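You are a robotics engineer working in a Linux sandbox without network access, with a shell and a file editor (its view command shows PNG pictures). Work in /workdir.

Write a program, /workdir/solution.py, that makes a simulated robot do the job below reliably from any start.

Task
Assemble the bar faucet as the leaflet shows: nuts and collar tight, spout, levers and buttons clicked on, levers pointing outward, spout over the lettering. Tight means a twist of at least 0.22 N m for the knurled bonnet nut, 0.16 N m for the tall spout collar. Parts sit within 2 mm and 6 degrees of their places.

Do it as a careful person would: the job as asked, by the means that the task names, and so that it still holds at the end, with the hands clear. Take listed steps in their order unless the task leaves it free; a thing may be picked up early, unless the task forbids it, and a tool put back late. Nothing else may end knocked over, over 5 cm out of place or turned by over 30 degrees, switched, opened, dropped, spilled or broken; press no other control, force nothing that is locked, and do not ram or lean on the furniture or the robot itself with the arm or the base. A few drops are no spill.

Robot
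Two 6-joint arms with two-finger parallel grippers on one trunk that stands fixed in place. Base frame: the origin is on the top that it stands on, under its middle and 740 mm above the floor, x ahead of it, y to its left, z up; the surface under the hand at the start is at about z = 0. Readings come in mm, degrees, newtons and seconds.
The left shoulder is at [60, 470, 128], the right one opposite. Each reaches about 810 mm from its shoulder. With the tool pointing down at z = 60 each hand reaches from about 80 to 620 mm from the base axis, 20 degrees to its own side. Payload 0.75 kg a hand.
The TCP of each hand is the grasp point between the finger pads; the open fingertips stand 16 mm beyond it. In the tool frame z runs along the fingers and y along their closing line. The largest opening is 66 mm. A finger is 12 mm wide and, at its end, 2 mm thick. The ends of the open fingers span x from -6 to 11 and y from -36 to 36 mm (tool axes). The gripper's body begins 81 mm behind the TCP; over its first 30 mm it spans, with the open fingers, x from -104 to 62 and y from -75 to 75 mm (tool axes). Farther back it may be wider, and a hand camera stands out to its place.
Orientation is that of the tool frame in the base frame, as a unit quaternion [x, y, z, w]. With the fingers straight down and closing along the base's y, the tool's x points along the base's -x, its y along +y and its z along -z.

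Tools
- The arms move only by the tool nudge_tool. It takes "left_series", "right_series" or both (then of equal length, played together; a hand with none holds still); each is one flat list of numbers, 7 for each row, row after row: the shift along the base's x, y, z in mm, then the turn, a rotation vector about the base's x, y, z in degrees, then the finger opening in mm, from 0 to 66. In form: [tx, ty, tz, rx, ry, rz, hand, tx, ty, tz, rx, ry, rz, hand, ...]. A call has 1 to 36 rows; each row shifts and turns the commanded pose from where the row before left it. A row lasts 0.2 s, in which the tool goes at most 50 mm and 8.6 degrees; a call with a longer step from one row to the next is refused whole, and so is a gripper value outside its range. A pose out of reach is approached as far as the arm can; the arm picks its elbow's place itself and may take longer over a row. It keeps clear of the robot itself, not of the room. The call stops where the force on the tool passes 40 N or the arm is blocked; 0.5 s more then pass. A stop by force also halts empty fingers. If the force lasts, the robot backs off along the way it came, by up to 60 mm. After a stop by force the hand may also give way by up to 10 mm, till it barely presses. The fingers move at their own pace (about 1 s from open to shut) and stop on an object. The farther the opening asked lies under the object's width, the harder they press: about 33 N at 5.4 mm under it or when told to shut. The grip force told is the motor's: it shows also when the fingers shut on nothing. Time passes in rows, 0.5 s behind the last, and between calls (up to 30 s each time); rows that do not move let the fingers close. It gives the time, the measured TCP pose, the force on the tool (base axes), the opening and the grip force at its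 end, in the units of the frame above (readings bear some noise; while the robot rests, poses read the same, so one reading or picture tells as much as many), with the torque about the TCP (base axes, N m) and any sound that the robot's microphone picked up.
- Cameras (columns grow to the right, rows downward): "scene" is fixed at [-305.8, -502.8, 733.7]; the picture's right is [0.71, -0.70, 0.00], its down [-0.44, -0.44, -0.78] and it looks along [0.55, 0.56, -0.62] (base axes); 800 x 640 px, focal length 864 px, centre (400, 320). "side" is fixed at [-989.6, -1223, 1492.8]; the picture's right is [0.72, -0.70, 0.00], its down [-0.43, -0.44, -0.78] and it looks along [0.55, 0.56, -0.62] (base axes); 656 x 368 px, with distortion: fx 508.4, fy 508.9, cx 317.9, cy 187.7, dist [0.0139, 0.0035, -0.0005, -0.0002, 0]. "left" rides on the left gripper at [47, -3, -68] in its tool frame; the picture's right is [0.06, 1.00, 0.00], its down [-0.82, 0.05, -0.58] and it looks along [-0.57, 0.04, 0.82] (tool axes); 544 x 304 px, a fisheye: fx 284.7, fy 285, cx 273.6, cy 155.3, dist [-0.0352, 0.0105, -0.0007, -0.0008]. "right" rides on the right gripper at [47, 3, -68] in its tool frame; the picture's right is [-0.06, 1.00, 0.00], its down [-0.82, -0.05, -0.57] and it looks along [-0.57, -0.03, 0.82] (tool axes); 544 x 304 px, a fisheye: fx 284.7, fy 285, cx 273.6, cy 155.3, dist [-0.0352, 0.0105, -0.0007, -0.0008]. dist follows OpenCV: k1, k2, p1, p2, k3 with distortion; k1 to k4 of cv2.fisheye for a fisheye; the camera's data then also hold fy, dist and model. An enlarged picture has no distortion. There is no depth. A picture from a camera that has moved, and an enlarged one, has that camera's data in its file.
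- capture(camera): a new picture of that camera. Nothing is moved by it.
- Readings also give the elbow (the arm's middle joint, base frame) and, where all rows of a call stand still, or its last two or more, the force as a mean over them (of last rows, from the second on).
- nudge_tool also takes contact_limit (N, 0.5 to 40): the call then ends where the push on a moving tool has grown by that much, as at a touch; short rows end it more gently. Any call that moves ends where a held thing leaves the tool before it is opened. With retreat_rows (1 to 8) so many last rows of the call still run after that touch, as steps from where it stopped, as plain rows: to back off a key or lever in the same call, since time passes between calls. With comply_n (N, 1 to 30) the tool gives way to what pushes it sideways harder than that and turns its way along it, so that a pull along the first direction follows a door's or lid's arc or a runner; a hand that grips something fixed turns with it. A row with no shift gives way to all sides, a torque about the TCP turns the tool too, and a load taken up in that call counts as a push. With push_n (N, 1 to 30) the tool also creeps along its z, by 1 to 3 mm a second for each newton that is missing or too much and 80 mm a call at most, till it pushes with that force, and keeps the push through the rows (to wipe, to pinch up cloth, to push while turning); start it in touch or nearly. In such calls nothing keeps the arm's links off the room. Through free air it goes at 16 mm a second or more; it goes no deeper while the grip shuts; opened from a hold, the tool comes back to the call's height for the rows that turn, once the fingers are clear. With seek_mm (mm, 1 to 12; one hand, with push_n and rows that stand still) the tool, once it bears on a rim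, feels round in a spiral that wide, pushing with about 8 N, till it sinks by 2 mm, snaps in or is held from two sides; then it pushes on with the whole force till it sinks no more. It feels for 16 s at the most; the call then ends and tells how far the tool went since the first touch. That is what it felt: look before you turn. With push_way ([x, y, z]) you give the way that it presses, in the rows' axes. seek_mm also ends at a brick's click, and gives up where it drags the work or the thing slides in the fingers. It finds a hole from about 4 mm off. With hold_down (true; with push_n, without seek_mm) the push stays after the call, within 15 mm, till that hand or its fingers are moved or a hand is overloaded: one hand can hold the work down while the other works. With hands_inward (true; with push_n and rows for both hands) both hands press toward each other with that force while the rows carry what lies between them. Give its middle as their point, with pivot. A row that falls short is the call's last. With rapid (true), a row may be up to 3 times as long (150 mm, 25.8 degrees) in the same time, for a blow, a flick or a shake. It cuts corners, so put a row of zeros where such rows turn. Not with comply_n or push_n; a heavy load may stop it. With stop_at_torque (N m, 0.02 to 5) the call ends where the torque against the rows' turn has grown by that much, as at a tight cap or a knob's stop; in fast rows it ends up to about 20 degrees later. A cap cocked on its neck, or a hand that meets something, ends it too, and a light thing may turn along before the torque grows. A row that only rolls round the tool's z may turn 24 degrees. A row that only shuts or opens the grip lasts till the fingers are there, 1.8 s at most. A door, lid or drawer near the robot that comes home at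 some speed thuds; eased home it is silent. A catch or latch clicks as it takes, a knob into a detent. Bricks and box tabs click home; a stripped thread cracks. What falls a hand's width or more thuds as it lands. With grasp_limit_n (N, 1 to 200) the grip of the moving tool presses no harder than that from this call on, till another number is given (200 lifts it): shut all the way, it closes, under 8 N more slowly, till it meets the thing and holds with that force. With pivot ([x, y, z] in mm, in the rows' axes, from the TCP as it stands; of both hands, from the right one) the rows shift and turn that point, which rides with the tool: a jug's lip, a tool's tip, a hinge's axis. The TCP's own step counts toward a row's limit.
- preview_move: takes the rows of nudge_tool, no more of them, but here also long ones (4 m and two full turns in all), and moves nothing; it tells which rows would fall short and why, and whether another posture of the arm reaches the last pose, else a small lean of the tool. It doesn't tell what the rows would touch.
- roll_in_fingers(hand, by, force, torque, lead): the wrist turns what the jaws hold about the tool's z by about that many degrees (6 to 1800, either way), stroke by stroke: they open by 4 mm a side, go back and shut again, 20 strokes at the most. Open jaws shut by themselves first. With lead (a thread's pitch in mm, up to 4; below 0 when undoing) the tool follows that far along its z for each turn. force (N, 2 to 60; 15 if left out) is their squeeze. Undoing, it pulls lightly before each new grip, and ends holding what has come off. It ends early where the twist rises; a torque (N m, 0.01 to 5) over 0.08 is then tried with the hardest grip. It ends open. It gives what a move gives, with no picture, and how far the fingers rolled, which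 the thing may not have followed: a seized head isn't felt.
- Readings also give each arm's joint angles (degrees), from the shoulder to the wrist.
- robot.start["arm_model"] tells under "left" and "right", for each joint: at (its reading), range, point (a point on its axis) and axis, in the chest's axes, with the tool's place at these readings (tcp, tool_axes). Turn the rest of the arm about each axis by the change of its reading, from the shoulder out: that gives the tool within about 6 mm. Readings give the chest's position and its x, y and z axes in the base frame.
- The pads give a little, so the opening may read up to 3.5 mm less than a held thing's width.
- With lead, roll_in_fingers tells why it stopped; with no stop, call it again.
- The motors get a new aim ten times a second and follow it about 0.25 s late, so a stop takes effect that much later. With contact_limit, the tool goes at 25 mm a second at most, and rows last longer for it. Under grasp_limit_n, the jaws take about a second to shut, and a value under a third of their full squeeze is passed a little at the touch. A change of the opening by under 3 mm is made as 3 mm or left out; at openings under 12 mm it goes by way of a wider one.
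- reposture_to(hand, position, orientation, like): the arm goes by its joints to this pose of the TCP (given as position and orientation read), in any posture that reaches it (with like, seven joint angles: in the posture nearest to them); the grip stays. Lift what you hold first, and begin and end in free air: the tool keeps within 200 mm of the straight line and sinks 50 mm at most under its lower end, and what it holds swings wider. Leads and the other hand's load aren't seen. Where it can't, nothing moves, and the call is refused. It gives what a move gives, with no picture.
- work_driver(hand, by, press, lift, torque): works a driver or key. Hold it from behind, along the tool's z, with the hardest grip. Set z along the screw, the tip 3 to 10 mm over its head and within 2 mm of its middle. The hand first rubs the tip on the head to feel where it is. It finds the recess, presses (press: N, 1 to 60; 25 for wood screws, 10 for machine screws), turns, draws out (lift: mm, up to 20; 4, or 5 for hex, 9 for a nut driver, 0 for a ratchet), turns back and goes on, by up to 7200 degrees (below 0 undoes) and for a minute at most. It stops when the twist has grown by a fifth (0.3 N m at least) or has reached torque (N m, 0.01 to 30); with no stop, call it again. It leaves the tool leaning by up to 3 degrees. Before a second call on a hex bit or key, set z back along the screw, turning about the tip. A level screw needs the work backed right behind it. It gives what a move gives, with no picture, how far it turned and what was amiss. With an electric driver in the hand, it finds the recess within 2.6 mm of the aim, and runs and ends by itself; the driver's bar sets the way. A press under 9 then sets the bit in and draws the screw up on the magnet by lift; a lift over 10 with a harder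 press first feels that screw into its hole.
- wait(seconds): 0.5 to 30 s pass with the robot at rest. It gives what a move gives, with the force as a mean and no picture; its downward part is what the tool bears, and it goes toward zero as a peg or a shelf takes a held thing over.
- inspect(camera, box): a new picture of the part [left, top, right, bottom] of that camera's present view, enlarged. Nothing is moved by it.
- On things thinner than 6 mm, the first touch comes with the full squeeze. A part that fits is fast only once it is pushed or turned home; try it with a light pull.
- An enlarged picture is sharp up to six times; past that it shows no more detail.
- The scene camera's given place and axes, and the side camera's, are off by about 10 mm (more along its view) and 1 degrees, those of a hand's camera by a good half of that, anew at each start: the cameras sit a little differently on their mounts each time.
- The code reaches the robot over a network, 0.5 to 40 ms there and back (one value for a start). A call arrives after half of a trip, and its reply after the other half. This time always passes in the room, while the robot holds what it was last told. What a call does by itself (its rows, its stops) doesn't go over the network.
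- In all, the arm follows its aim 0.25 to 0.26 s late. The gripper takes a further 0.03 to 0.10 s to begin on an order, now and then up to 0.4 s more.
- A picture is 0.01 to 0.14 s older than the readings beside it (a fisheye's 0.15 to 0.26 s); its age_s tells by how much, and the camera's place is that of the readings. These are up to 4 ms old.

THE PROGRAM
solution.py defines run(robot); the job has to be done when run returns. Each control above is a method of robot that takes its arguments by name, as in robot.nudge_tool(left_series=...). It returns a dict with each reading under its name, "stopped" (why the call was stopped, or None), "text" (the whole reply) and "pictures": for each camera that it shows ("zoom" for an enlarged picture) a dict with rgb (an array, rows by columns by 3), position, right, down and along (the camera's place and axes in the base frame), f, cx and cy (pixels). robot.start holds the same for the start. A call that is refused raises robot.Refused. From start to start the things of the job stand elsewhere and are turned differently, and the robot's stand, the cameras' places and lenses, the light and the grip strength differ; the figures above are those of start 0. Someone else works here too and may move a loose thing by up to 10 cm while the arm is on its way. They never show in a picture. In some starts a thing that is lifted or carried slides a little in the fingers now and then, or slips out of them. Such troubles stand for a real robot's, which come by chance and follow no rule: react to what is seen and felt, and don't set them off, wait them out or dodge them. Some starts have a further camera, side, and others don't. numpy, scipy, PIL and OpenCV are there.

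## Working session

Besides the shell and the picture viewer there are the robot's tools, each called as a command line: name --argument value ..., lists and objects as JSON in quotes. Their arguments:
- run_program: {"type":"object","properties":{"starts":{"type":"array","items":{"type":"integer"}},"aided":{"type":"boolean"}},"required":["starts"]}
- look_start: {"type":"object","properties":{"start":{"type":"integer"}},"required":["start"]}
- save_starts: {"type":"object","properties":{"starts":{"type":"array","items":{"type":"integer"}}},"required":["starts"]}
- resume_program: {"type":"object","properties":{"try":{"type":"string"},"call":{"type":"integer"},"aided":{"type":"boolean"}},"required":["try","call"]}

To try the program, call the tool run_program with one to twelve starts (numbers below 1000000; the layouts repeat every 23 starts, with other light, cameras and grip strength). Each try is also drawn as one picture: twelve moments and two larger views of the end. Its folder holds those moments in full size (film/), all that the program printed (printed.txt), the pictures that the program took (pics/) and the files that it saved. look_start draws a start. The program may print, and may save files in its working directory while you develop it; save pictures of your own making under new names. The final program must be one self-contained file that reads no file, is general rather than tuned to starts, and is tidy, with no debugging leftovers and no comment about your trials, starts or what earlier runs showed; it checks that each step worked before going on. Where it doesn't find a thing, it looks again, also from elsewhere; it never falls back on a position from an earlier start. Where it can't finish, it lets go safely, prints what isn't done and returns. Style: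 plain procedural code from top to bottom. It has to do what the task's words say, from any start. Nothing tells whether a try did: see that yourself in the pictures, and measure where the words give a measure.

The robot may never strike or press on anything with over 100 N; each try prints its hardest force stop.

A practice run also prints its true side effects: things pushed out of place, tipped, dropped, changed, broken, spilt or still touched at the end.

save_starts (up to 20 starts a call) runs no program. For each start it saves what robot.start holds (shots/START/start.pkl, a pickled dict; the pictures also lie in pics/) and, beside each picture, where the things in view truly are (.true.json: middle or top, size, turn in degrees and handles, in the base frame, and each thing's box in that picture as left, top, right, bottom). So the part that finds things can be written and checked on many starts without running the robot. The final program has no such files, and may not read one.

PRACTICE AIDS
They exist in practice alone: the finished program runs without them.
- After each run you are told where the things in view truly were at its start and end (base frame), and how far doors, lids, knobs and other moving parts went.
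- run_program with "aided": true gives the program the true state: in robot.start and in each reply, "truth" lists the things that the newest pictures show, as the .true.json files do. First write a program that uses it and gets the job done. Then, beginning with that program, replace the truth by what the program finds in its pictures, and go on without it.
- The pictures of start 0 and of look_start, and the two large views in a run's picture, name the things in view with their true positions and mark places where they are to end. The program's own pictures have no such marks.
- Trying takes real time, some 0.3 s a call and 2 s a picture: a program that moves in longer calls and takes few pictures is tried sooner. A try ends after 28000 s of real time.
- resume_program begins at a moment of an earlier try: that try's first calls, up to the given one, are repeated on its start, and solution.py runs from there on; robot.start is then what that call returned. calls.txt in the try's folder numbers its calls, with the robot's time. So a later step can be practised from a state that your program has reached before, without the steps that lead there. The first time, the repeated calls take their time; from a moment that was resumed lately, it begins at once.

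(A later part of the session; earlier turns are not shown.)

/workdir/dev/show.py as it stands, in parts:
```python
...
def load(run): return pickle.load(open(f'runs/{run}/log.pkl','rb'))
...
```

```bash
cd /workdir; cat src/50_calibrate.py src/60_plan.py
```

```text
# ---------------------------------------------------------------- calibrating each arm on its fingers and on the tap body

SIGHT = np.array([-0.33, 0.0, 0.94])
# Six joint offsets, the twist of the camera's mount, and the body's x, y and yaw.
CALIBRATION_DOUBT = np.r_[np.radians([0.6, 0.8, 0.8, 2.5, 2.5, 2.5]), 6, 6, 6, np.radians([0.7] * 3), 40, 40, 0.3]
# Yaw, lean and distance of the pictures taken for it.
CALIBRATION_VIEWS = [(0, 0, 250), (40, 0, 180), (85, 0, 200), (60, 20, 360), (20, 25, 180), (-30, 10, 240), (-80, 0, 190),
                     (-20, 0, 150)]


def tool_rotation(arm, place, yaw, lean=0.0):
    """Fingers down, turned by the yaw and pointing away from the arm's base by the lean."""
    outward = unit((place - arm.pivots[0]) * [1, 1, 0])
    return turn(np.cross(outward, UP) * lean * DEGREE) @ about("z", yaw) @ DOWN


def vantage(arm, place, distance, yaw, lean=0.0):
    """A tool pose from which the camera sees the place clear of the fingers, or None."""
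    for more in range(0, 50, 5):
        rotation = tool_rotation(arm, place, yaw, lean + more)
        goal = pose(place - rotation @ (arm.mount[:3, 3] + distance * SIGHT), rotation)
        if joints_for(arm, goal) is not None:
            return goal
    return None


def body_at(x, y, yaw):
    return pose((x, y, PORT_TOP), turn(UP * yaw))


def finger_model(width):
    edges = []
    for side in (-1, 1):
        corners = np.array([[15.3, 16.9, -19.8], [8.6, 1.1, 14.7], [8.6, -0.1, 14.7], [-1.6, -0.1, 14.7], [-14.4, 3.5, -19.8]])
        corners = (corners + [0, width / 2, 0]) * [1, side, 1]
        edges += [line(corners[0], corners[1], 16), line(corners[2], corners[3], 10), line(corners[3], corners[4], 16)]
    return make_model(edges)


def calibration_gap(arm, state, sighting):
    """The twist from where a picture shows the fingers or the body to where the calibration has them."""
    tool = forward(arm, sighting.joints + state[:6])[0]
    seen = tool @ twisted(arm.given_mount, state[6:12]) @ sighting.relative
    return twist_between(seen, tool if sighting.fingers else body_at(*state[12:]))


def calibration_slopes(arm, state, sighting):
    gap = calibration_gap(arm, state, sighting)
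    steps = CALIBRATION_DOUBT * 1e-3
    return gap, np.transpose([calibration_gap(arm, state + step, sighting) - gap for step in np.diag(steps)]) / steps


def adjust(arm, calibration):
    """Fit the arm's offsets, the camera's mount and the body's place to all sightings so far."""
    state = calibration.state
    for _ in range(3):
        information = np.diag(CALIBRATION_DOUBT ** -2.0)
        pull = -information @ np.r_[state[:12], np.zeros(3)]
        for sighting in calibration.sightings:
            gap, slopes = calibration_slopes(arm, state, sighting)
            sighting.misfit = gap @ sighting.weight @ gap
            weight = sighting.weight / (1 + sighting.misfit / 20 * (sighting.passes > 1))
            information += slopes.T @ weight @ slopes
            pull -= slopes.T @ weight @ gap
            sighting.passes += 1
        state = state + np.linalg.solve(information, pull)
    calibration.state, calibration.doubt = state, np.linalg.inv(information)
    calibration.body = body_at(*state[12:])
    arm.offsets, arm.mount = state[:6].copy(), twisted(arm.given_mount, state[6:12])


def add_sighting(arm, calibration, view, model, guess, fingers=False):
    """Fit a model where the calibration expects it and, if it is there, learn from it."""
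    sighting = Record(joints=view.joints, relative=inverse(view.pose) @ guess, fingers=fingers, passes=0)
    slopes = calibration_slopes(arm, calibration.state, sighting)[1]
    floor = spread(0.25, 0.25, 0.08, 0.08)
    found = fit([view], model, guess, 1.5 * slopes @ calibration.doubt @ slopes.T + 9 * floor)
    if found is None or found.score < 0.4 or found.count < 60:
        return False
    sighting.relative = inverse(view.pose) @ found.pose
    sighting.weight = np.linalg.inv(np.linalg.inv(found.information + 1e-6 * np.eye(6)) + floor)
    calibration.sightings.append(sighting)
    adjust(arm, calibration)
    return True


def sight_fingers(arm, calibration):
    view = look(arm, tool_pose(arm)[:3, 3], 60)
    view.mask[:] = 0
    return add_sighting(arm, calibration, view, finger_model(arm.width), view.tool, fingers=True)


def spot_body(view):
    """The x, y and yaw at which a picture shows a row of three brass ports with red lettering beside it."""
    x_range, y_range = (100, 480), (-250, 250)
    image, seen = top_view(view, PORT_TOP - 12, x_range, y_range, 2.0)
    warmth = (image[..., 0] + image[..., 1]) / 2 - image[..., 2]
    warmth = np.clip(warmth - np.median(warmth[seen]), 0, 0.7) * seen
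    x, y = np.mgrid[-40:41, -40:41] * 2.0
    best = (0, None)
    for yaw in np.radians(np.arange(-45, 46, 3)):
        across, along = abs(x * np.cos(yaw) + y * np.sin(yaw)), abs(y * np.cos(yaw) - x * np.sin(yaw))
        bar, around = (across < 14) & (along < 64), (across < 28) & (along < 78)
        response = cv2.filter2D(np.float32(warmth), -1, np.float32(bar / bar.sum() - around / around.sum()))
        row, column = np.unravel_index(response.argmax(), response.shape)
        best = max(best, (response.max(), (x_range[0] + 2 * row, y_range[0] + 2 * column, yaw)))
    return best[1]


def calibrate(arm):
    """Find the arm's joint offsets and its camera's mount from pictures; gives the tap body's x, y and yaw."""
    for first_yaw in (0, 30, -30, 60):
        arm.offsets, arm.mount = np.zeros(6), arm.given_mount
        calibration = Record(state=np.zeros(15), doubt=np.diag(CALIBRATION_DOUBT ** 2), sightings=[])
        move(arm, vantage(arm, np.array([290.0, 0, 50]), 290, -arm.outward * first_yaw))
        spot = sight_fingers(arm, calibration) and spot_body(look(arm))
        if not spot:
            continue
        calibration.state[12:] = spot
        calibration.doubt[12:, 12:] = np.diag([5, 5, 3 * DEGREE]) ** 2
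        body = body_at(*spot)
        if not add_sighting(arm, calibration, look(arm, apply(body, (0, 0, -20)), 140), BARE_BODY, body):
            continue
        for index, (yaw, lean, distance) in enumerate(CALIBRATION_VIEWS):
            body = calibration.body
            move(arm, vantage(arm, apply(body, (-15, 25 * arm.outward, -20)), distance, -arm.outward * yaw, lean))
            add_sighting(arm, calibration, look(arm, apply(body, (-10, 0, -20)), 110), BARE_BODY, body)
            if index % 3 == 0:
                sight_fingers(arm, calibration)
        good = [sighting.fingers for sighting in calibration.sightings if sighting.misfit < 25]
        if good.count(True) >= 2 and good.count(False) >= 6:
            return calibration.state[12:]
    need(False, "the tap body was not found")


def rebase(arm, seen, agreed):
    """Turn and shift the arm's model so that it has the tap body where both arms agree it is."""
    arm.offsets[0] += (agreed[2] - seen[2]) * arm.axes[0, 2]
    base = arm.pivots[0]
    arm.shift = body_at(*agreed)[:3, 3] - base - turn(UP * (agreed[2] - seen[2])) @ (body_at(*seen)[:3, 3] - base)
    arm.pivots, arm.home = arm.pivots + arm.shift, pose(arm.shift) @ arm.home

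# ---------------------------------------------------------------- keeping clear of things

SIDE_LIMIT = 585.0
# Balls that hold the gripper's body and the wrist, in tool axes: x, y, z, radius.
HAND_BALLS = np.array([(-10, y, -92, 26) for y in np.linspace(-56, 56, 7)]
                      + [(51, 0, -76, 18), (30, 0, -95, 20), (-50, 0, -110, 26), (-78, 0, -112, 28), (-100, 0, -116, 28),
                         (0, 0, -130, 40), (0, 0, -165, 40), (0, 0, -200, 42)])


def hand_balls(opening, held=None):
    """Balls that hold the fingers, the hand and its load, in tool axes."""
    sections = np.vstack([np.linspace(first, second, count, endpoint=False)
                          for first, second, count in zip(FINGER, FINGER[1:], (7, 2, 3))])
    fingers = [(x, side * (opening / 2 + y), z, 0) for z, low, high, inner, outer in sections
               for x in np.linspace(low, high, 3) for y in (inner, outer) for side in (-1, 1)]
    load = surface(MODELS[held.kind], held.in_hand)[::4] if held else np.zeros((0, 3))
    return np.vstack([fingers, HAND_BALLS, np.c_[load, np.zeros(len(load))]])


def arm_balls(arm, joints, hand):
    """The hand's balls and those of the arm's links, in the base frame."""
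    tool, jacobian, pivots = forward(arm, joints)
    upper = pivots[ELBOW] - pivots[SHOULDER]
    corner = pivots[SHOULDER] + 0.98 * turn(jacobian[3:, SHOULDER] * -11.3 * DEGREE) @ upper
    links = np.vstack([np.linspace(pivots[ELBOW], pivots[4], 8), np.linspace(corner, corner - upper / 2, 4)])
    return np.vstack([np.c_[apply(tool, hand[:, :3]), hand[:, 3]], np.c_[links, np.full(len(links), 30)]])


def floor_at(job, points):
    """Height of the table, or of the board or block on it, under each point."""
    height = np.zeros(len(points))
    for slab in job.slabs + [Record(pose=raised(job.body, BLOCK_TOP), half=BLOCK_HALF)]:
        inside = (abs(apply(inverse(slab.pose), points)[:, :2]) < slab.half).all(1)
        height = np.maximum(height, inside * slab.pose[2, 3])
    return height


def obstacles(job, but=None, port=None):
    """Points on everything but one part, or but the stack on the port at this y."""
    points = job.fixtures + [apply(job.body, np.vstack(block_edges())[:, :3])]
    points += [surface(MODELS[part.kind], part.pose) for part in job.loose if part is not but]
    if port is None:
        points.append(surface(BARE_BODY, job.body))
    points += [surface(MODELS[spot.kind], job.body @ spot.seat) for spot in job.mounted
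               if port is None or spot.y != port and spot.kind != "cover"]
    return cKDTree(np.vstack(points))


def clearance(job, tree, balls):
    """The least room between the balls and the things, and their least height over the floor."""
    room = tree.query(balls[:, :3], distance_upper_bound=100)[0] - balls[:, 3]
    room = np.minimum(room, SIDE_LIMIT - abs(balls[:, 1]) - balls[:, 3])
    return min(room.min(), 50), (balls[:, 2] - balls[:, 3] - floor_at(job, balls[:, :3])).min()


def room_at(arm, tree, goal, hand):
    """The clearance of the arm at a tool pose; negative where it cannot go."""
    joints = joints_for(arm, goal)
    return (-100, -100) if joints is None else clearance(arm.job, tree, arm_balls(arm, joints, hand))


def lifted(arm, joints, height):
    """Joint angles that hold the tool at this height over where it is, leaning outward if need be."""
    tool = forward(arm, joints)[0]
    outward = unit((tool[:3, 3] - arm.pivots[0]) * [1, 1, 0])
    for lean in range(0, 60, 6):
        rotation = turn(np.cross(outward, UP) * lean * DEGREE) @ tool[:3, :3]
        result = joints_for(arm, pose((*tool[:2, 3], max(height, tool[2, 3])), rotation))
        if result is not None:
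            return result
    return joints


def travel(arm, goal):
    """Go to a tool pose, rising over whatever is in the way."""
    start, end = arm.joints + arm.offsets, joints_for(arm, goal)
    need(end is not None, f"the {arm.side} arm cannot reach there")
    tree, hand = obstacles(arm.job), hand_balls(max(arm.width, arm.opening), arm.held)

    def room(joints):
        return min(clearance(arm.job, tree, arm_balls(arm, joints, hand)))

    enough, choices = min(25, room(start) - 2, room(end) - 2), []
    for height in (0, 130, 170, 210, 250, 290):
        stops = [start, lifted(arm, start, height), lifted(arm, end, height), end]
        legs = [straight_path(arm, first, second) if abs(first - second).max() > 0.01 else []
                for first, second in zip(stops, stops[1:])]
        spare = min([room(joints) - enough for joints in legs[0] + legs[2]] + [room(joints) - 22 for joints in legs[1]] + [0])
        choices.append((spare, -height, sum(legs, []) or [end]))
        if spare >= 0:
            break
    return follow(arm, max(choices, key=lambda choice: choice[:2])[2])


def viewpoint(arm, place, distance, yaw=None):
    """A vantage with room around it, as near as can be to the given yaw or else to the hand's present one."""
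    tree, hand = obstacles(arm.job), hand_balls(max(arm.width, arm.opening), arm.held)
    if yaw is None:
        yaw = np.degrees(np.arctan2(*-tool_pose(arm)[1::-1, 0]))
    choices = []
    for farther, lean in ((0, 0), (0, -20), (40, 0), (40, -20), (90, 0), (150, 0)):
        for change in sorted(range(-180, 180, 30), key=abs):
            goal = vantage(arm, place, distance + farther, yaw + change, lean)
            room = -100 if goal is None else min(room_at(arm, tree, goal, hand))
            if room > 22:
                return goal
            choices.append((room, len(choices), goal))
    need(max(choices)[0] > 8, f"the {arm.side} arm has no room to look there")
    return max(choices)[2]


def park(arm):
    if np.linalg.norm(tool_pose(arm)[:3, 3] - parking(arm)[:3, 3]) > 40:
        travel(arm, parking(arm))


def parking(arm):
    return pose((260, 260 * arm.outward, 260), DOWN)


def make_way_for(arm):
    park(next(other for other in arm.job.arms if other is not arm))
```

```bash
cd /workdir; cat src/70_handle.py src/80_mount.py; cat dev/harness.py dev/xlib.py dev/x5.py; cat mk tr dev/off.py dev/sv.py
```

```text
# ---------------------------------------------------------------- picking up and setting down

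def in_axes(rotation, covariance):
    both = np.kron(np.eye(2), rotation)
    return both @ covariance @ both.T


def sight_part(arm, part, covariance, earlier=()):
    """Look at a loose part and correct its pose; gives the picture, or None where the part is not seen."""
    view = look(arm, part.pose[:3, 3], KINDS[part.kind].reach + 22)
    found = fit([view], MODELS[part.kind], part.pose, covariance)
    if found is None or found.score < 0.3:
        return None
    part.pose = refine([*earlier, view], MODELS[part.kind], found.pose, part.pose, covariance).pose
    return view


def sight_held(arm):
    """Look how the part lies between the fingers."""
    part, tool = arm.held, tool_pose(arm)
    need(arm.width > KINDS[part.kind].width - 6, f"the {part.kind} is not between the fingers")
    view = look(arm, apply(tool, part.in_hand[:3, 3]), KINDS[part.kind].reach + 22)
    doubt = in_axes(tool[:3, :3], np.diag(np.r_[2.5, 0.5, 2.5, np.radians([1, 4, 2])] ** 2))
    found = fit([view], MODELS[part.kind], view.tool @ part.in_hand, doubt)
    need(found and found.score > 0.25, f"the {part.kind} is not seen between the fingers")
    part.in_hand = inverse(view.tool) @ found.pose


def ease(arm, tree, goal, hand, over):
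    """The cost of going down to a tool pose from some way over it; infinite where there is no room."""
    room, height = room_at(arm, tree, goal, hand)
    if room > 2 and height > 1.5:
        room = min(room, room_at(arm, tree, raised(goal, over), hand)[0], 22)
        if room > 2:
            joints = joints_for(arm, raised(goal, over)) / DEGREE
            return 150 / room + 0.04 * abs(joints[5]) + 0.05 * abs(joints[3]) + 0.2 * max(50 - joints[ELBOW], 0)
    return np.inf


def opening_for(part):
    return min(KINDS[part.kind].width + 20, WIDE_OPEN)


def grips(arm, part):
    """The grips on a part that the arm has room for, best first: tool poses in the part's axes with the closing line level."""
    spec, up = KINDS[part.kind], part.pose[2, :3]
    tree, hand = obstacles(arm.job, but=part), hand_balls(opening_for(part))
    tilted = up[2] < np.cos(10 * DEGREE) and spec.yaws is ANY_WAY
    choices = []
    for yaw in np.degrees(np.arctan2(up[1], up[0])) + np.array([0, 180]) if tilted else spec.yaws:
        for pitch in spec.pitches:
            for shift in spec.shifts:
                grip = pose((0, shift, spec.hold), about("z", yaw) @ about("y", pitch) @ DOWN) @ pose(-spec.pinch)
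                steepness = angle_between(-grip[:3, 2], up)
                if steepness < 58:
                    cost = ease(arm, tree, part.pose @ grip, hand, 35) + 0.5 * abs(pitch) + 0.3 * abs(shift) + 0.2 * steepness
                    choices.append(Record(cost=cost, pose=grip, slant=abs(pitch)))
    return sorted((choice for choice in choices if choice.cost < np.inf), key=lambda choice: choice.cost)


def best_yaw(arm, tree, frame, yaws, part, in_hand, over):
    """The cost and the yaw at which a part, held so, is best brought down to the frame."""
    hand = hand_balls(KINDS[part.kind].width + 12)
    return min((ease(arm, tree, frame @ pose(rotation=about("z", yaw)) @ inverse(in_hand), hand, over), yaw) for yaw in yaws)


def pick(arm, part, grip):
    spec = KINDS[part.kind]
    arm.opening = opening_for(part)
    travel(arm, raised(part.pose @ grip, 38))
    first = sight_part(arm, part, spread(3, 1.5, 1.5, 3))
    need(first, f"the {part.kind} is no longer there")
    lower(arm, raised(part.pose @ grip, min(spec.half - spec.hold, 8) + 8), spec.pinch, 2.5)
    need(sight_part(arm, part, spread(1.5, 1.2, 1.5, 2), [first]), f"the {part.kind} is no longer there")
    lower(arm, part.pose @ grip, spec.pinch, 1.3)
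    set_fingers(arm, 0, grasp_limit_n=spec.squeeze)
    part.in_hand = inverse(tool_pose(arm)) @ part.pose
    part.in_hand[1, 3] -= apply(part.in_hand, apply(grip, spec.pinch))[1]
    need(abs(arm.width - spec.width + 1) < 4, f"the fingers missed the {part.kind}")
    arm.held, arm.job.loose = part, [other for other in arm.job.loose if other is not part]
    move(arm, raised(tool_pose(arm), 35), 20)
    sight_held(arm)


def let_go(arm, rise=35):
    set_fingers(arm, arm.width + 13)
    arm.held = None
    move(arm, raised(tool_pose(arm), rise), 20)


def free_place(arm, part, in_hand, reachers):
    """A pose on the bare table, within the reach of these arms, where the part can be stood upright; or None."""
    job, spec = arm.job, KINDS[part.kind]
    tree = obstacles(job, but=part)
    places = np.array([(x, y, spec.half) for x in range(110, 460, 15) for y in range(-300, 301, 15)], float)
    room = tree.query(places)[0] - spec.reach
    for step in ring(spec.reach + 15, 0, count=8)[:, :3]:
        room -= 100 * (floor_at(job, places + step) > 0)
    span = np.max([np.hypot(*(places - other.pivots[0])[:, :2].T) for other in reachers], 0)
    merit = np.minimum(room, 55) - 0.5 * np.maximum(span - 500, 0) - 0.03 * np.linalg.norm(places - job.body[:3, 3], axis=1)
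    for index in np.argsort(-merit)[:40:4]:
        cost, yaw = best_yaw(arm, tree, pose(places[index]), ANY_WAY[::2], part, in_hand, 30)
        if cost < 30 and room[index] > 15:
            return pose(places[index], about("z", yaw))
    return None


def set_down(arm, place):
    part = arm.held
    travel(arm, raised(place @ inverse(part.in_hand), 28))
    sight_held(arm)
    lower(arm, raised(place @ inverse(part.in_hand), -0.5), part.in_hand[:3, 3], 4)
    part.pose = pose((*apply(tool_pose(arm), part.in_hand[:3, 3])[:2], place[2, 3]), place[:3, :3])
    let_go(arm)
    arm.job.loose.append(part)


def mounting_way(arm, spot, part, in_hand):
    """The cost and the yaw of mounting a part that is held so."""
    tree, frame = obstacles(arm.job, but=part, port=spot.y), arm.job.body @ pose((0, spot.y, spot.height))
    return best_yaw(arm, tree, frame, spot.yaws, part, in_hand, spot.entry - spot.height + 22)


def plan_for(job, part, spot, arms):
    """An arm and a grip with which the part can be mounted, or else also a place to stand it for a better grip."""
    options = sorted(((grip.cost, index, grip, arm) for arm in arms for index, grip in enumerate(grips(arm, part))),
                     key=lambda option: option[:2])
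    direct = [(cost + mounting_way(arm, spot, part, inverse(grip.pose))[0], arm, grip.pose, None)
              for cost, _, grip, arm in [option for option in options if option[2].slant <= KINDS[part.kind].slant][:8]]
    if any(choice[0] < 80 for choice in direct):
        return min(direct, key=lambda choice: choice[0])[1:]
    mounter = min(job.arms, key=lambda arm: np.linalg.norm(apply(job.body, (0, spot.y, 0)) - arm.pivots[0]))
    for _, _, grip, arm in options[:6]:
        place = free_place(arm, part, inverse(grip.pose), [arm, mounter])
        if place is not None:
            return arm, grip.pose, place
    need(False, f"there is no room to grip the {part.kind}")


def fetch(job, spot):
    """Get the part for a spot into a hand that can mount it."""
    for _ in range(4):
        part = find(job, spot)
        arm = plan_for(job, part, spot, job.arms)[0]
        make_way_for(arm)
        arm.opening = WIDE_OPEN
        travel(arm, viewpoint(arm, part.pose[:3, 3], 150 + KINDS[part.kind].reach // 2))
        need(sight_part(arm, part, spread(6, 2, 3, 5)), f"the {part.kind} is no longer there")
        _, grip, place = plan_for(job, part, spot, [arm])
        pick(arm, part, grip)
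        if place is None:
            return arm
        set_down(arm, place)
    need(False, f"the {spot.kind} could not be brought into reach")

# ---------------------------------------------------------------- mounting

def assembly(job):
    return joined([BARE_BODY] + [placed(MODELS[spot.kind], spot.seat) for spot in job.mounted if spot.kind != "seal"])


def sight_body(arm):
    job = arm.job
    view = look(arm, apply(job.body, (0, 0, -10)), 120)
    if arm.held:
        mask_out(view, MODELS[arm.held.kind], view.tool @ arm.held.in_hand)
    found = fit([view], assembly(job), job.body, spread(2, 1, 0.2, 1))
    need(found and found.score > 0.3, "the tap body is not where it was")
    job.body = found.pose


def held_at(arm):
    """The held part's pose in the tap body's axes."""
    return inverse(arm.job.body) @ tool_pose(arm) @ arm.held.in_hand


def goal_at(arm, spot, height):
    """The tool pose that holds the part over its spot at this height."""
    return arm.job.body @ raised(spot.seat, height - spot.height) @ inverse(arm.held.in_hand)


def foot(part):
    return apply(part.in_hand, (0, 0, -KINDS[part.kind].half))


def bring_over(arm, spot):
    cost, yaw = mounting_way(arm, spot, arm.held, arm.held.in_hand)
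    need(cost < np.inf, f"there is no room to mount the {spot.kind}")
    spot.seat = pose((0, spot.y, spot.height), about("z", yaw))
    travel(arm, goal_at(arm, spot, spot.entry + 22))
    sight_held(arm)
    sight_body(arm)
    lower(arm, goal_at(arm, spot, spot.entry + 4), foot(arm.held), 0.8)


def sink(arm, spot, height, step=6):
    """Go down toward a height in short steps till the part is there or is held up; gives the height it got to."""
    now, stalls = held_at(arm)[2, 3], 0
    while now > height + 1 and stalls < 2:
        aim = max(height, now - step)
        inch(arm, goal_at(arm, spot, aim), foot(arm.held))
        before, now = now, held_at(arm)[2, 3]
        stalls = stalls + 1 if before - now < 0.25 * (before - aim) else 0
    return now

# ======== dev harness
import pickle, time as _time, os, traceback
LOG=Record(calls=0,views=[],tag='',t0=_time.time(),fits=[],reply=None,verbose=False)
np.set_printoptions(precision=2,suppress=True,linewidth=170)
_plain=('left_','right_','time_s','chest','left joints','right joints','stops so')
def _spy(robot):
    def wrap(name):
        f=getattr(robot,name)
        def g(**k):
            r=f(**k); LOG.calls+=1
            if 'truth' in r: LOG.truth=r['truth']
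            if 'time_s' in r and 'left_position' in r: LOG.reply=r
            if name not in('capture','inspect','preview_move'):
                odd=[l for l in r['text'].split('\n') if l and not l.startswith(_plain)]
                if odd: print('   #%d'%LOG.calls,LOG.tag,' | '.join(odd)[:420])
            return r
        return g
    return Record(start=robot.start,Refused=robot.Refused,**{n:wrap(n) for n in('nudge_tool','capture','inspect','preview_move','roll_in_fingers','wait','reposture_to')})
_make_view=make_view
def make_view(arm,picture):
    v=_make_view(arm,picture); v.index=len(LOG.views)
    LOG.views.append(dict(tag=LOG.tag,call=LOG.calls,side=arm.side,width=arm.width,joints=arm.joints.copy(),offsets=arm.offsets.copy(),mount=arm.mount.copy(),png=cv2.imencode('.png',picture['rgb'],[cv2.IMWRITE_PNG_COMPRESSION,1])[1],pic={k:x for k,x in picture.items() if k!='rgb'}))
    return v
_fit=fit
def fit(views,model,guess,cov,*a,**k):
    t=_time.process_time(); f=_fit(views,model,guess,cov,*a,**k)
    LOG.fits.append(dict(tag=LOG.tag,views=[v.index for v in views],model=model,guess=guess,cov=cov,found=f,cpu=_time.process_time()-t)); return f
def scene(job,name,box=None):
    p=job.robot.inspect(camera='scene',box=box)['pictures']['zoom'] if box else job.robot.capture(camera='scene')['pictures']['scene']
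    cv2.imwrite('s_%03d_%s.png'%(LOG.calls,name),p['rgb'][...,::-1])
def scene_at(job,name,place,radius=90):
    p=job.start['pictures']['scene']; q=apply(inverse(camera_pose(p)),place); u=q[:2]/q[2]*p['f']+[p['cx'],p['cy']]; h=radius*p['f']/q[2]
    u=np.clip(u,[h*1.25,h],[800-h*1.25,640-h]); scene(job,name,[int(x) for x in(u[0]-h*1.25,u[1]-h,u[0]+h*1.25,u[1]+h)])
def save_state(job,name):
    robot=job.robot; job.robot=None; pickle.dump((job,LOG.calls),open('state_%s.pkl'%name,'wb')); job.robot=robot; print('STATE',name,'call',LOG.calls)
def load_state(robot,path):
    job,LOG.calls=pickle.load(open('/workdir/runs/'+path,'rb')); job.robot=robot
    if 'left_position' not in robot.start: robot.start=robot.wait(seconds=.5)
    for a in job.arms: read(a,robot.start)
    return job
_run=globals().get('run')
def run(robot):
    try: (globals().get('experiment') or _run)(_spy(robot))
    except Exception: print(traceback.format_exc())
    finally:
        print('calls',LOG.calls,'real %.0f'%(_time.time()-LOG.t0),'cpu %.0f'%_time.process_time())
        pickle.dump(dict(start=robot.start,views=LOG.views,fits=LOG.fits,extra=getattr(LOG,'extra',None)),open('log.pkl','wb'))
NAMES={'cover':'cover','seal':'seal','cartridge':'cartridge','nut':'nut','collar':'collar','lever':'lever','button':'button','gooseneck':'spout'}
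def true_things(start):
    import json,glob
    seen={}
    for f in glob.glob('/workdir/shots/%d/pics/*.true.json'%(start%23)):
        for t in json.load(open(f))['things']: seen[t['name'],tuple(t['centre'])]=t
    return list(seen.values())
def this_start(): return int(os.getcwd().split('start')[-1])
def part_from_truth(t):
    n=t['name']; c=np.array(t['centre']); R=about('z',t['yaw']); ks=[k for w,k in NAMES.items() if w in n and 'board' not in n]
    if not ks: return None
    kind=ks[0]; P=pose(c,R); colour=None
    if kind=='cover': P=pose(c,about('z',t['yaw']+90))
    if kind=='lever': colour=n.split()[0]; P=pose(c,about('z',t['yaw']+180*(colour=='red')))@pose((-24.5,0,0))
    if kind=='collar' and t['tilt']>45: P=pose(c,R@about('y',90))
    if kind=='spout': P=pose((c[0]+44,c[1],54),about('z',t['yaw']+90))
    return Record(kind=kind,pose=P,truth=t,name=n,colour=colour)
def world_from_truth(job,things):
    job.slabs=[]; job.loose=[p for p in map(part_from_truth,things) if p]
    y,z=np.meshgrid(np.arange(-210,211,10.),np.arange(0,300,10.)); job.fixtures=[np.c_[(485+z*.42).ravel(),y.ravel(),z.ravel()]]
    job.fixtures.append(surface(make_model([ring(55,60)],[post(55,0,120)]),pose()))
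    for t in things:
        c=t['centre']
        if 'board' in t['name']: job.slabs.append(Record(pose=pose((c[0],c[1],10),about('z',t['yaw'])),half=np.array([110,125.])))
        if 'gooseneck' in t['name']: job.slabs.append(Record(pose=pose((c[0]+44,c[1],54)),half=np.array([22,22.])))
    b=sorted([p for p in job.loose if p.kind=='button'],key=lambda p:-p.pose[1,3])
    for p,c in zip(b,('red','blue')): p.colour=c
def st(a,t=''):
    T=tool_pose(a); extra=''
    if a.held is not None: P=held_at(a); extra='part %s tilt %.1f'%(P[:3,3].round(1),angle_between(P[:3,2],UP))
    else: extra='tool %s'%(inverse(a.job.body)@T)[:3,3].round(1)
    print('  ',LOG.calls,t,extra,'w',a.width,'tq',a.torques.round(1),'Fz',LOG.reply[a.side+'_ft_force'][2])
def true_of(job,spot):
    job.robot.capture(camera='scene'); T=getattr(LOG,'truth',[]); B=[t for t in T if 'body' in t['name']]
    if not B: return
    B=body_at(*B[0]['centre'][:2],(B[0]['yaw']+90)*DEGREE); out=[]
    for t in T:
        p=part_from_truth(t)
        if p and p.kind==spot.kind:
            c=apply(inverse(B),t['centre'])
            if abs(c[1]-spot.y)<45 and abs(c[0])<60: out.append('%s yaw %d tilt %d'%(c.round(1),t['yaw'],t['tilt']))
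    print('   TRUE',spot.name,out,'body',B[:2,3])
def find(job,spot):
    c=[p for p in job.loose if p.kind==spot.kind and p.colour==spot.colour]; need(c,'none left'); here=apply(job.body,(0,spot.y*4,0))
    job.last=min(c,key=lambda p:np.linalg.norm(p.pose[:3,3]-here)); return job.last
def refind(job):
    p=job.last; C=[]
    for cam in('scene','left','right'):
        job.robot.capture(camera=cam); C+=[q for q in map(part_from_truth,LOG.truth) if q and q.kind==p.kind and q.colour in(None,p.colour)]
    C=[q for q in C if np.linalg.norm(q.pose[:2,3]-job.body[:2,3])>70 and all(o is p or o.kind!=p.kind or np.linalg.norm(o.pose[:3,3]-q.pose[:3,3])>22 for o in job.loose)]
    if C: p.pose=min(C,key=lambda q:np.linalg.norm(q.pose[:3,3]-p.pose[:3,3])).pose
    if not any(o is p for o in job.loose): job.loose.append(p)
def begin(robot):
    job=Record(robot=robot,start=robot.start,clicks=0,mounted=[],body=body_at(290,0,0)); job.arms=[make_arm(job,s) for s in('left','right')]
    world_from_truth(job,true_things(this_start())); LOG.tag='cal'; seen=[]
    for a in job.arms: make_way_for(a); seen.append(calibrate(a))
    agreed=np.mean(seen,0); job.body=body_at(*agreed)
    for a,s in zip(job.arms,seen): rebase(a,s,agreed)
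    print('shifts',[a.shift for a in job.arms]); save_state(job,'cal'); return job
def resume(robot,path):
    job=load_state(robot,path); job.start=pickle.load(open('/workdir/shots/%d/start.pkl'%(this_start()%23),'rb')); return job
def get(job,spot):
    for k in range(4):
        LOG.tag='get '+spot.kind
        try: a=fetch(job,spot); print(spot.name,a.side,'in hand',a.held.in_hand[:3,3],a.held.in_hand[:3,2]); LOG.tag='put '+spot.kind; return a
        except RuntimeError as e:
            print('TROUBLE',LOG.calls,e)
            for a in job.arms:
                if tool_pose(a)[2,3]<120: set_fingers(a,max(a.width+15,a.opening)); a.held=None; move(a,raised(tool_pose(a),50))
                a.held=None
            refind(job)
    raise SystemError
S=PORT_SPACING; Z=np.zeros(6)
_mv=make_view
def make_view(arm,picture):
    v=_mv(arm,picture); LOG.views[-1]['shift']=arm.shift.copy(); return v
def experiment(robot):
    job=begin(robot)
    for spot in leaflet_steps():
        a=get(job,spot); bring_over(a,spot); k=spot.kind; st(a,'hover')
        if k=='cover': sink(a,spot,spot.height,10); st(a)
        elif k=='seal': sink(a,spot,2); st(a)
        elif k=='cartridge':
            sink(a,spot,0); st(a,'sunk'); send(a,[Z]*10,push_n=12); st(a,'push'); sight_held(a); st(a)
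        elif k in('nut','collar'):
            sink(a,spot,-5,8); st(a,'sunk'); sight_held(a); st(a); true_of(job,spot)
            for i in range(4):
                r=call(job,'roll_in_fingers',hand=a.side,by=720,force=20,torque=.3 if k=='nut' else .22,lead=1.5); st(a,'rolled'); true_of(job,spot)
                if 'twist' in r['text'] or 'torque' in r['text'].split('wrist_torque')[-1]: break
            a.opening=a.width
        else:
            sink(a,spot,spot.height-15); st(a,'sunk'); sight_held(a); st(a); true_of(job,spot)
            for f in(8,16,24):
                c=job.clicks; send(a,[Z]*8,push_n=f,push_way=[0,0,-1]); st(a,'push %d'%f)
                if job.clicks>c: break
            try: sight_held(a); st(a)
            except RuntimeError as e: print(e)
        let_go(a,50 if k=='cover' else 35); job.mounted.append(spot); true_of(job,spot)
        LOG.tag='check '+k; a.opening=66; travel(a,viewpoint(a,apply(job.body,(0,spot.y,spot.height)),140 if k!='spout' else 260)); look(a,apply(job.body,(0,spot.y,spot.height)),50 if k!='spout' else 140)
        if k not in('cover','seal'): scene_at(job,k,job.body[:3,3]+[0,0,20])
    for a in job.arms: park(a)
#!/bin/bash
# ./mk [experiment file]: build solution.py with the dev harness
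cd /workdir; cat src/*.py dev/harness.py $1 > solution.py; python -c "import ast;ast.parse(open('solution.py').read())"
#!/bin/bash
cd /workdir; d=$(ls -d runs/* | tail -1); cat $d/printed.txt | head -${1:-200}
import pickle,glob,sys,time
sys.path.insert(0,'dev')
from plot import *
exec(''.join(open(f).read() for f in sorted(glob.glob('src/*.py'))))
np.set_printoptions(precision=2,suppress=True,linewidth=170)
def fake_job(start):
    job=Record(robot=Record(start=start)); job.arms=[make_arm(job,s) for s in('left','right')]; return job
def draw(v,model,frame,im=None,col=(0,255,0),sc=1,gamma=.75,all=False):
    if im is None: im=cv2.resize((255*(v.rgb[...,::-1]/255.)**gamma).astype(np.uint8),None,fx=sc,fy=sc,interpolation=cv2.INTER_CUBIC if sc>1 else cv2.INTER_AREA)
    if model is not None and frame is not None:
        px=project(v,visible_edges(v,model,frame)[:,:3]) if all else edges_in_picture(v,model,frame)[1]
        for u in (px+.5)*sc-.5:
            if abs(u).max()<4000: cv2.circle(im,(int(u[0]*16),int(u[1]*16)),12,col,-1,cv2.LINE_AA,4)
    return im
def text(im,t,y=12): cv2.putText(im,t,(3,y),0,0.45,(0,255,255),1,cv2.LINE_AA); return im
def open_run(run):
    D=pickle.load(open(glob.glob('runs/%s/log.pkl'%run)[0],'rb')); D['job']=fake_job(D['start']) if 'left' in D['start'].get('pictures',{}) else fake_job(pickle.load(open('shots/%d/start.pkl'%(int(run.split('start')[1])%23),'rb'))); return D
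def get_view(D,i,cal=None):
    e=D['views'][i]; a=D['job'].arms[e['side']=='right']; a.joints=e['joints']; a.width=e['width']; a.offsets,a.mount=cal or (e['offsets'],e['mount'])
    d=e.get('shift',np.zeros(3))-a.shift; a.shift=a.shift+d; a.pivots=a.pivots+d; a.home=pose(d)@a.home
    v=make_view(a,{**e['pic'],'rgb':cv2.imdecode(e['png'],1)}); v.arm=a; v.tag=e['tag']; v.index=i; return v
def show_fit(D,f,sc=1,k=-1):
    v=get_view(D,f['views'][k]); 
    if 'fing' in f['tag'] or len(f['model'].edges)==84: v.mask[:]=0
    im=draw(v,f['model'],f['found'] and f['found'].pose,sc=sc)
    return text(im,'%d %s %s'%(v.index,f['tag'],f['found'] and '%.2f n%d'%(f['found'].score,f['found'].count)))
# montage of a run's views: sv.py run [first [last]] ; draws the fits made on them
exec(open('dev/off.py').read())
import os
D=open_run(sys.argv[1]); N=len(D['views']); sel=eval(sys.argv[2]) if len(sys.argv)>2 else range(N); S=int(sys.argv[3]) if len(sys.argv)>3 else 300; ims=[]
if isinstance(sel,str): sel=[i for i,e in enumerate(D['views']) if sel in e['tag']]
for i in sel:
    v=get_view(D,i%N); im=draw(v,None,None); t='%d #%d %s'%(i%N,D['views'][i]['call'],v.tag)
    for f in D['fits']:
        if i%N==f['views'][-1] and f['found']: draw(v,f['model'],f['found'].pose,im); t+=' %.2f'%f['found'].score
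    ims.append(text(cv2.resize(im,(S,S*im.shape[0]//im.shape[1]),interpolation=cv2.INTER_AREA),t))
if len(sys.argv)<=4:
  for f in sorted(glob.glob('runs/%s/s_*.png'%sys.argv[1])): ims.append(text(cv2.resize(cv2.imread(f)[:,80:720],(S,S),interpolation=cv2.INTER_AREA),os.path.basename(f)))
grid(ims,max(1,1500//S),'m0.png')
```

View /workdir/start0/pics/000_scene.png

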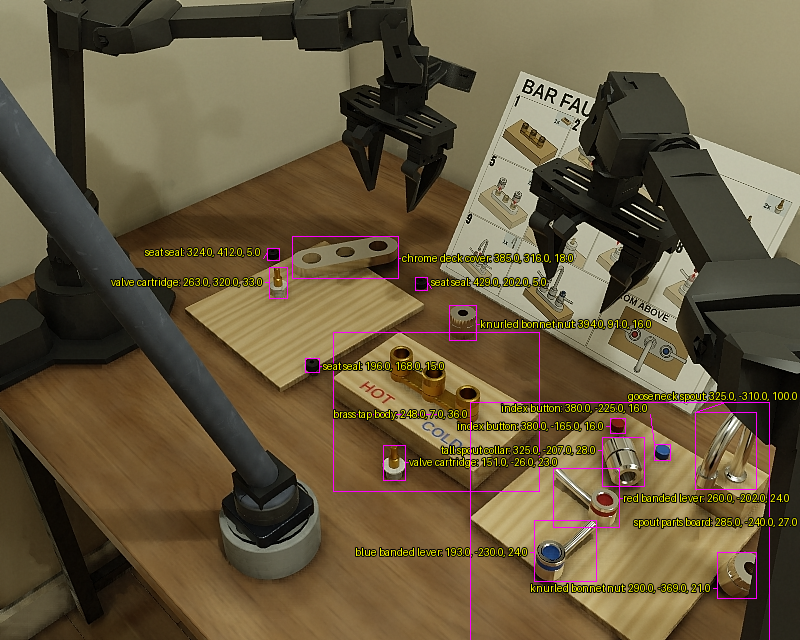

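```bash
cd /workdir; cat runs/021_start0/printed.txt | cut -c1-330 | tail -75; python - <<'E'
import pickle
for r in ['017_start0','017_start1','021_start0']:
    D=pickle.load(open('runs/%s/log.pkl'%r,'rb'))
    print(r,[(i,v['tag']) for i,v in enumerate(D['views']) if any(w in v['tag'] for w in('spout','goose','collar','lever','button'))])
E
```

```text
   147  part [ -0.1 -50.6   1.6] tilt 0.2 w 17.0 tq [-0.1  0.  -2.6  0.   0.5 -0. ] Fz 9.1
   TRUE the seal at the cold port ['[  1.3 -50.1 -21. ] yaw 15 tilt 0'] body [248.   7.]
the cartridge at the hot port left in hand [ 2.23 -0.31 13.64] [-0.01 -0.   -1.  ]
   170 hover part [ 0.4 50.8 28. ] tilt 0.2 w 11.1 tq [ 0.1  4.2 -1.   0.1  0.4  0. ] Fz -0.2
   176 sunk part [-0.1 50.6  6.7] tilt 0.7 w 11.1 tq [ 0.6 -1.7 -3.5 -0.1  0.7 -0. ] Fz 10.2
   177 push part [ 0.  50.3  6.7] tilt 1.3 w 11.1 tq [ 0.9 -5.9 -4.3 -0.   0.7 -0. ] Fz 16.2
   178  part [-0.2 51.   8.1] tilt 1.0 w 11.1 tq [ 0.9 -5.9 -4.3 -0.   0.7 -0. ] Fz 16.2
   TRUE the cartridge at the hot port ['[-0.2 51.   8. ] yaw -132 tilt 0'] body [248.   7.]
the cartridge at the cold port right in hand [ 2.27 -0.02 12.44] [-0.01 -0.   -1.  ]
   203 hover part [ -0.4 -51.3  26.5] tilt 0.5 w 11.1 tq [-0.2  3.9 -1.6  0.   0.4 -0. ] Fz 1.5
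   208 sunk part [  0.4 -50.9   6.8] tilt 0.3 w 11.1 tq [ 0.3 -1.9 -2.8 -0.1  0.4  0.1] Fz 8.3
   209 push part [  0.8 -50.3   6.9] tilt 1.3 w 11.1 tq [ 0.8 -6.7 -5.6  0.   0.5  0. ] Fz 18.5
   210  part [  0.4 -50.8   8.6] tilt 1.5 w 11.1 tq [ 0.8 -6.7 -5.6  0.   0.5  0. ] Fz 18.5
   TRUE the cartridge at the cold port ['[  1.3 -50.1   8. ] yaw -128 tilt 0'] body [248.   7.]
the nut at the hot port left in hand [ 0.66 -0.27 10.  ] [ 0.  0. -1.]
   237 hover part [ 0.5 50.4 53.1] tilt 0.3 w 33.8 tq [-0.  -1.  -1.8  0.1  0.5  0. ] Fz 6.3
   247 sunk part [-0.6 50.6  2.7] tilt 0.8 w 33.8 tq [ 0.2 -2.5 -2.   0.4  0.6  0. ] Fz 8.0
   248  part [-0.7 51.   3.3] tilt 0.9 w 33.8 tq [ 0.2 -2.5 -2.   0.4  0.6  0. ] Fz 8.0
   TRUE the nut at the hot port ['[-1.2 51.1  2. ] yaw -131 tilt 0'] body [249.   7.]
   #250 put nut fingers rolled: 288.0 | strokes: 5
   250 rolled part [  6.1  50.4 -12.6] tilt 4.2 w 65.8 tq [-0.8 -0.  -2.5 -0.   0.4 -0. ] Fz 5.0
   TRUE the nut at the hot port ['[ 0.7 51.   1. ] yaw -56 tilt 0'] body [248.   7.]
   #252 put nut fingers rolled: 7.0 | strokes: 2 | stopped: the twist at the wrist rose to the torque asked for
   252 rolled part [  3.2  47.9 -27.8] tilt 4.0 w 66.0 tq [ 0.2 -0.   0.2  0.   0.2  0.1] Fz 0.1
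   TRUE the nut at the hot port ['[-0.4 50.1  1. ] yaw -58 tilt 0'] body [250.   7.]
   TRUE the nut at the hot port ['[-0.4 50.1  1. ] yaw -58 tilt 0'] body [250.   7.]
the nut at the cold port right in hand [ 0.15 -0.01 13.31] [-0.   -0.02 -1.  ]
   280 hover part [ -0.8 -51.1  53. ] tilt 0.6 w 34.2 tq [ 0.1  3.6 -1.1  0.1  0.3 -0. ] Fz 1.8
   289 sunk part [  0.7 -50.8   2.5] tilt 0.9 w 34.2 tq [-0.4 -5.4 -1.9  0.   0.1 -0. ] Fz 9.1
   290  part [  0.7 -50.9   2.7] tilt 1.0 w 34.2 tq [-0.4 -5.4 -1.9  0.   0.1 -0. ] Fz 9.1
   TRUE the nut at the cold port ['[ -0.7 -51.    2. ] yaw -179 tilt 0'] body [250.   6.]
   #292 put nut fingers rolled: 249.0 | strokes: 6 | stopped: the arm has no room for the strokes
   292 rolled part [  0.1 -50.9   1.1] tilt 3.4 w 33.7 tq [ 0.1 -2.1  1.  -0.1 -0.3 -0.1] Fz -0.5
   TRUE the nut at the cold port ['[ -0.7 -51.    1. ] yaw -65 tilt 0'] body [250.   6.]
   #294 put nut fingers rolled: 214.0 | strokes: 5 | stopped: the arm has no room for the strokes
   294 rolled part [  0.5 -49.7   0.3] tilt 3.8 w 34.3 tq [ 0.1  0.8 -0.6 -0.2  0.3 -0.1] Fz 1.0
   TRUE the nut at the cold port ['[  0.2 -51.    1. ] yaw 80 tilt 0'] body [250.   6.]
   #296 put nut fingers rolled: 3.0 | strokes: 3 | stopped: the arm has no room for the strokes
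   296 rolled part [  0.6 -50.    2.5] tilt 3.5 w 34.5 tq [ 0.6 -0.8 -2.7  0.   0.4 -0. ] Fz 6.9
   TRUE the nut at the cold port ['[  0.2 -51.    1. ] yaw 79 tilt 0'] body [250.   6.]
   #298 put nut stopped: the force on the tool changed by as much as was asked; the commanded pose is now the measured one | fingers rolled: 0.0 | strokes: 0
   298 rolled part [ -0.6 -50.2  20.4] tilt 2.3 w 66.0 tq [ 0.4 -0.3  0.8 -0.1 -0.4  0. ] Fz -2.5
   TRUE the nut at the cold port ['[  0.2 -51.    1. ] yaw 79 tilt 0'] body [250.   6.]
   TRUE the nut at the cold port ['[  0.2 -51.    1. ] yaw 79 tilt 0'] body [250.   6.]
TROUBLE 307 the collar is no longer there
Traceback (most recent call last):
  File "solution.py", line 1239, in get
    try: a=fetch(job,spot); print(spot.name,a.side,'in hand',a.held.in_hand[:3,3],a.held.in_hand[:3,2]); LOG.tag='put '+spot.kind; return a
           ~~~~~^^^^^^^^^^
  File "solution.py", line 1070, in fetch
    need(sight_part(arm, part, spread(6, 2, 3, 5)), f"the {part.kind} is no longer there")
    ~~~~^^^^^^^^^^^^^^^^^^^^^^^^^^^^^^^^^^^^^^^^^^^^^^^^^^^^^^^^^^^^^^^^^^^^^^^^^^^^^^^^^^
  File "solution.py", line 22, in need
    raise RuntimeError(complaint)
RuntimeError: the collar is no longer there

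During handling of the above exception, another exception occurred:

Traceback (most recent call last):
  File "solution.py", line 1170, in run
    try: (globals().get('experiment') or _run)(_spy(robot))
         ~~~~~~~~~~~~~~~~~~~~~~~~~~~~~~~~~~~~~^^^^^^^^^^^^^
  File "solution.py", line 1254, in experiment
    a=get(job,spot); bring_over(a,spot); k=spot.kind; st(a,'hover')
  File "solution.py", line 1243, in get
    if tool_pose(a)[2,3]<120: set_fingers(a,max(a.width+15,a.opening)); a.held=None; move(a,raised(tool_pose(a),50))
                                                                                     ~~~~^^^^^^^^^^^^^^^^^^^^^^^^^^^
  File "solution.py", line 224, in move
    need(end is not None, f"the {arm.side} arm cannot reach there")
    ~~~~^^^^^^^^^^^^^^^^^^^^^^^^^^^^^^^^^^^^^^^^^^^^^^^^^^^^^^^^^^^
  File "solution.py", line 22, in need
    raise RuntimeError(complaint)
RuntimeError: the right arm cannot reach there

calls 308 real 495 cpu 42
017_start0 [(46, 'collar8'), (47, 'collar8'), (48, 'lever9'), (49, 'lever9'), (50, 'lever10'), (51, 'lever10'), (52, 'button11'), (53, 'button11'), (54, 'button12'), (55, 'button12'), (56, 'spout13'), (57, 'spout13')]
017_start1 [(46, 'collar8'), (47, 'collar8'), (48, 'lever9'), (49, 'lever9'), (50, 'lever10'), (51, 'lever10'), (52, 'button11'), (53, 'button11'), (54, 'button12'), (55, 'button12'), (56, 'spout13'), (57, 'spout13')]
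021_start0 [(90, 'get collar')]
```

```bash
cd /workdir; python dev/sv.py 017_start0 "range(46,58)" 370 x; cp m0.png m1.png;  python dev/sv.py 017_start1 "range(46,58)" 370 x
```

```text
(no output)
```

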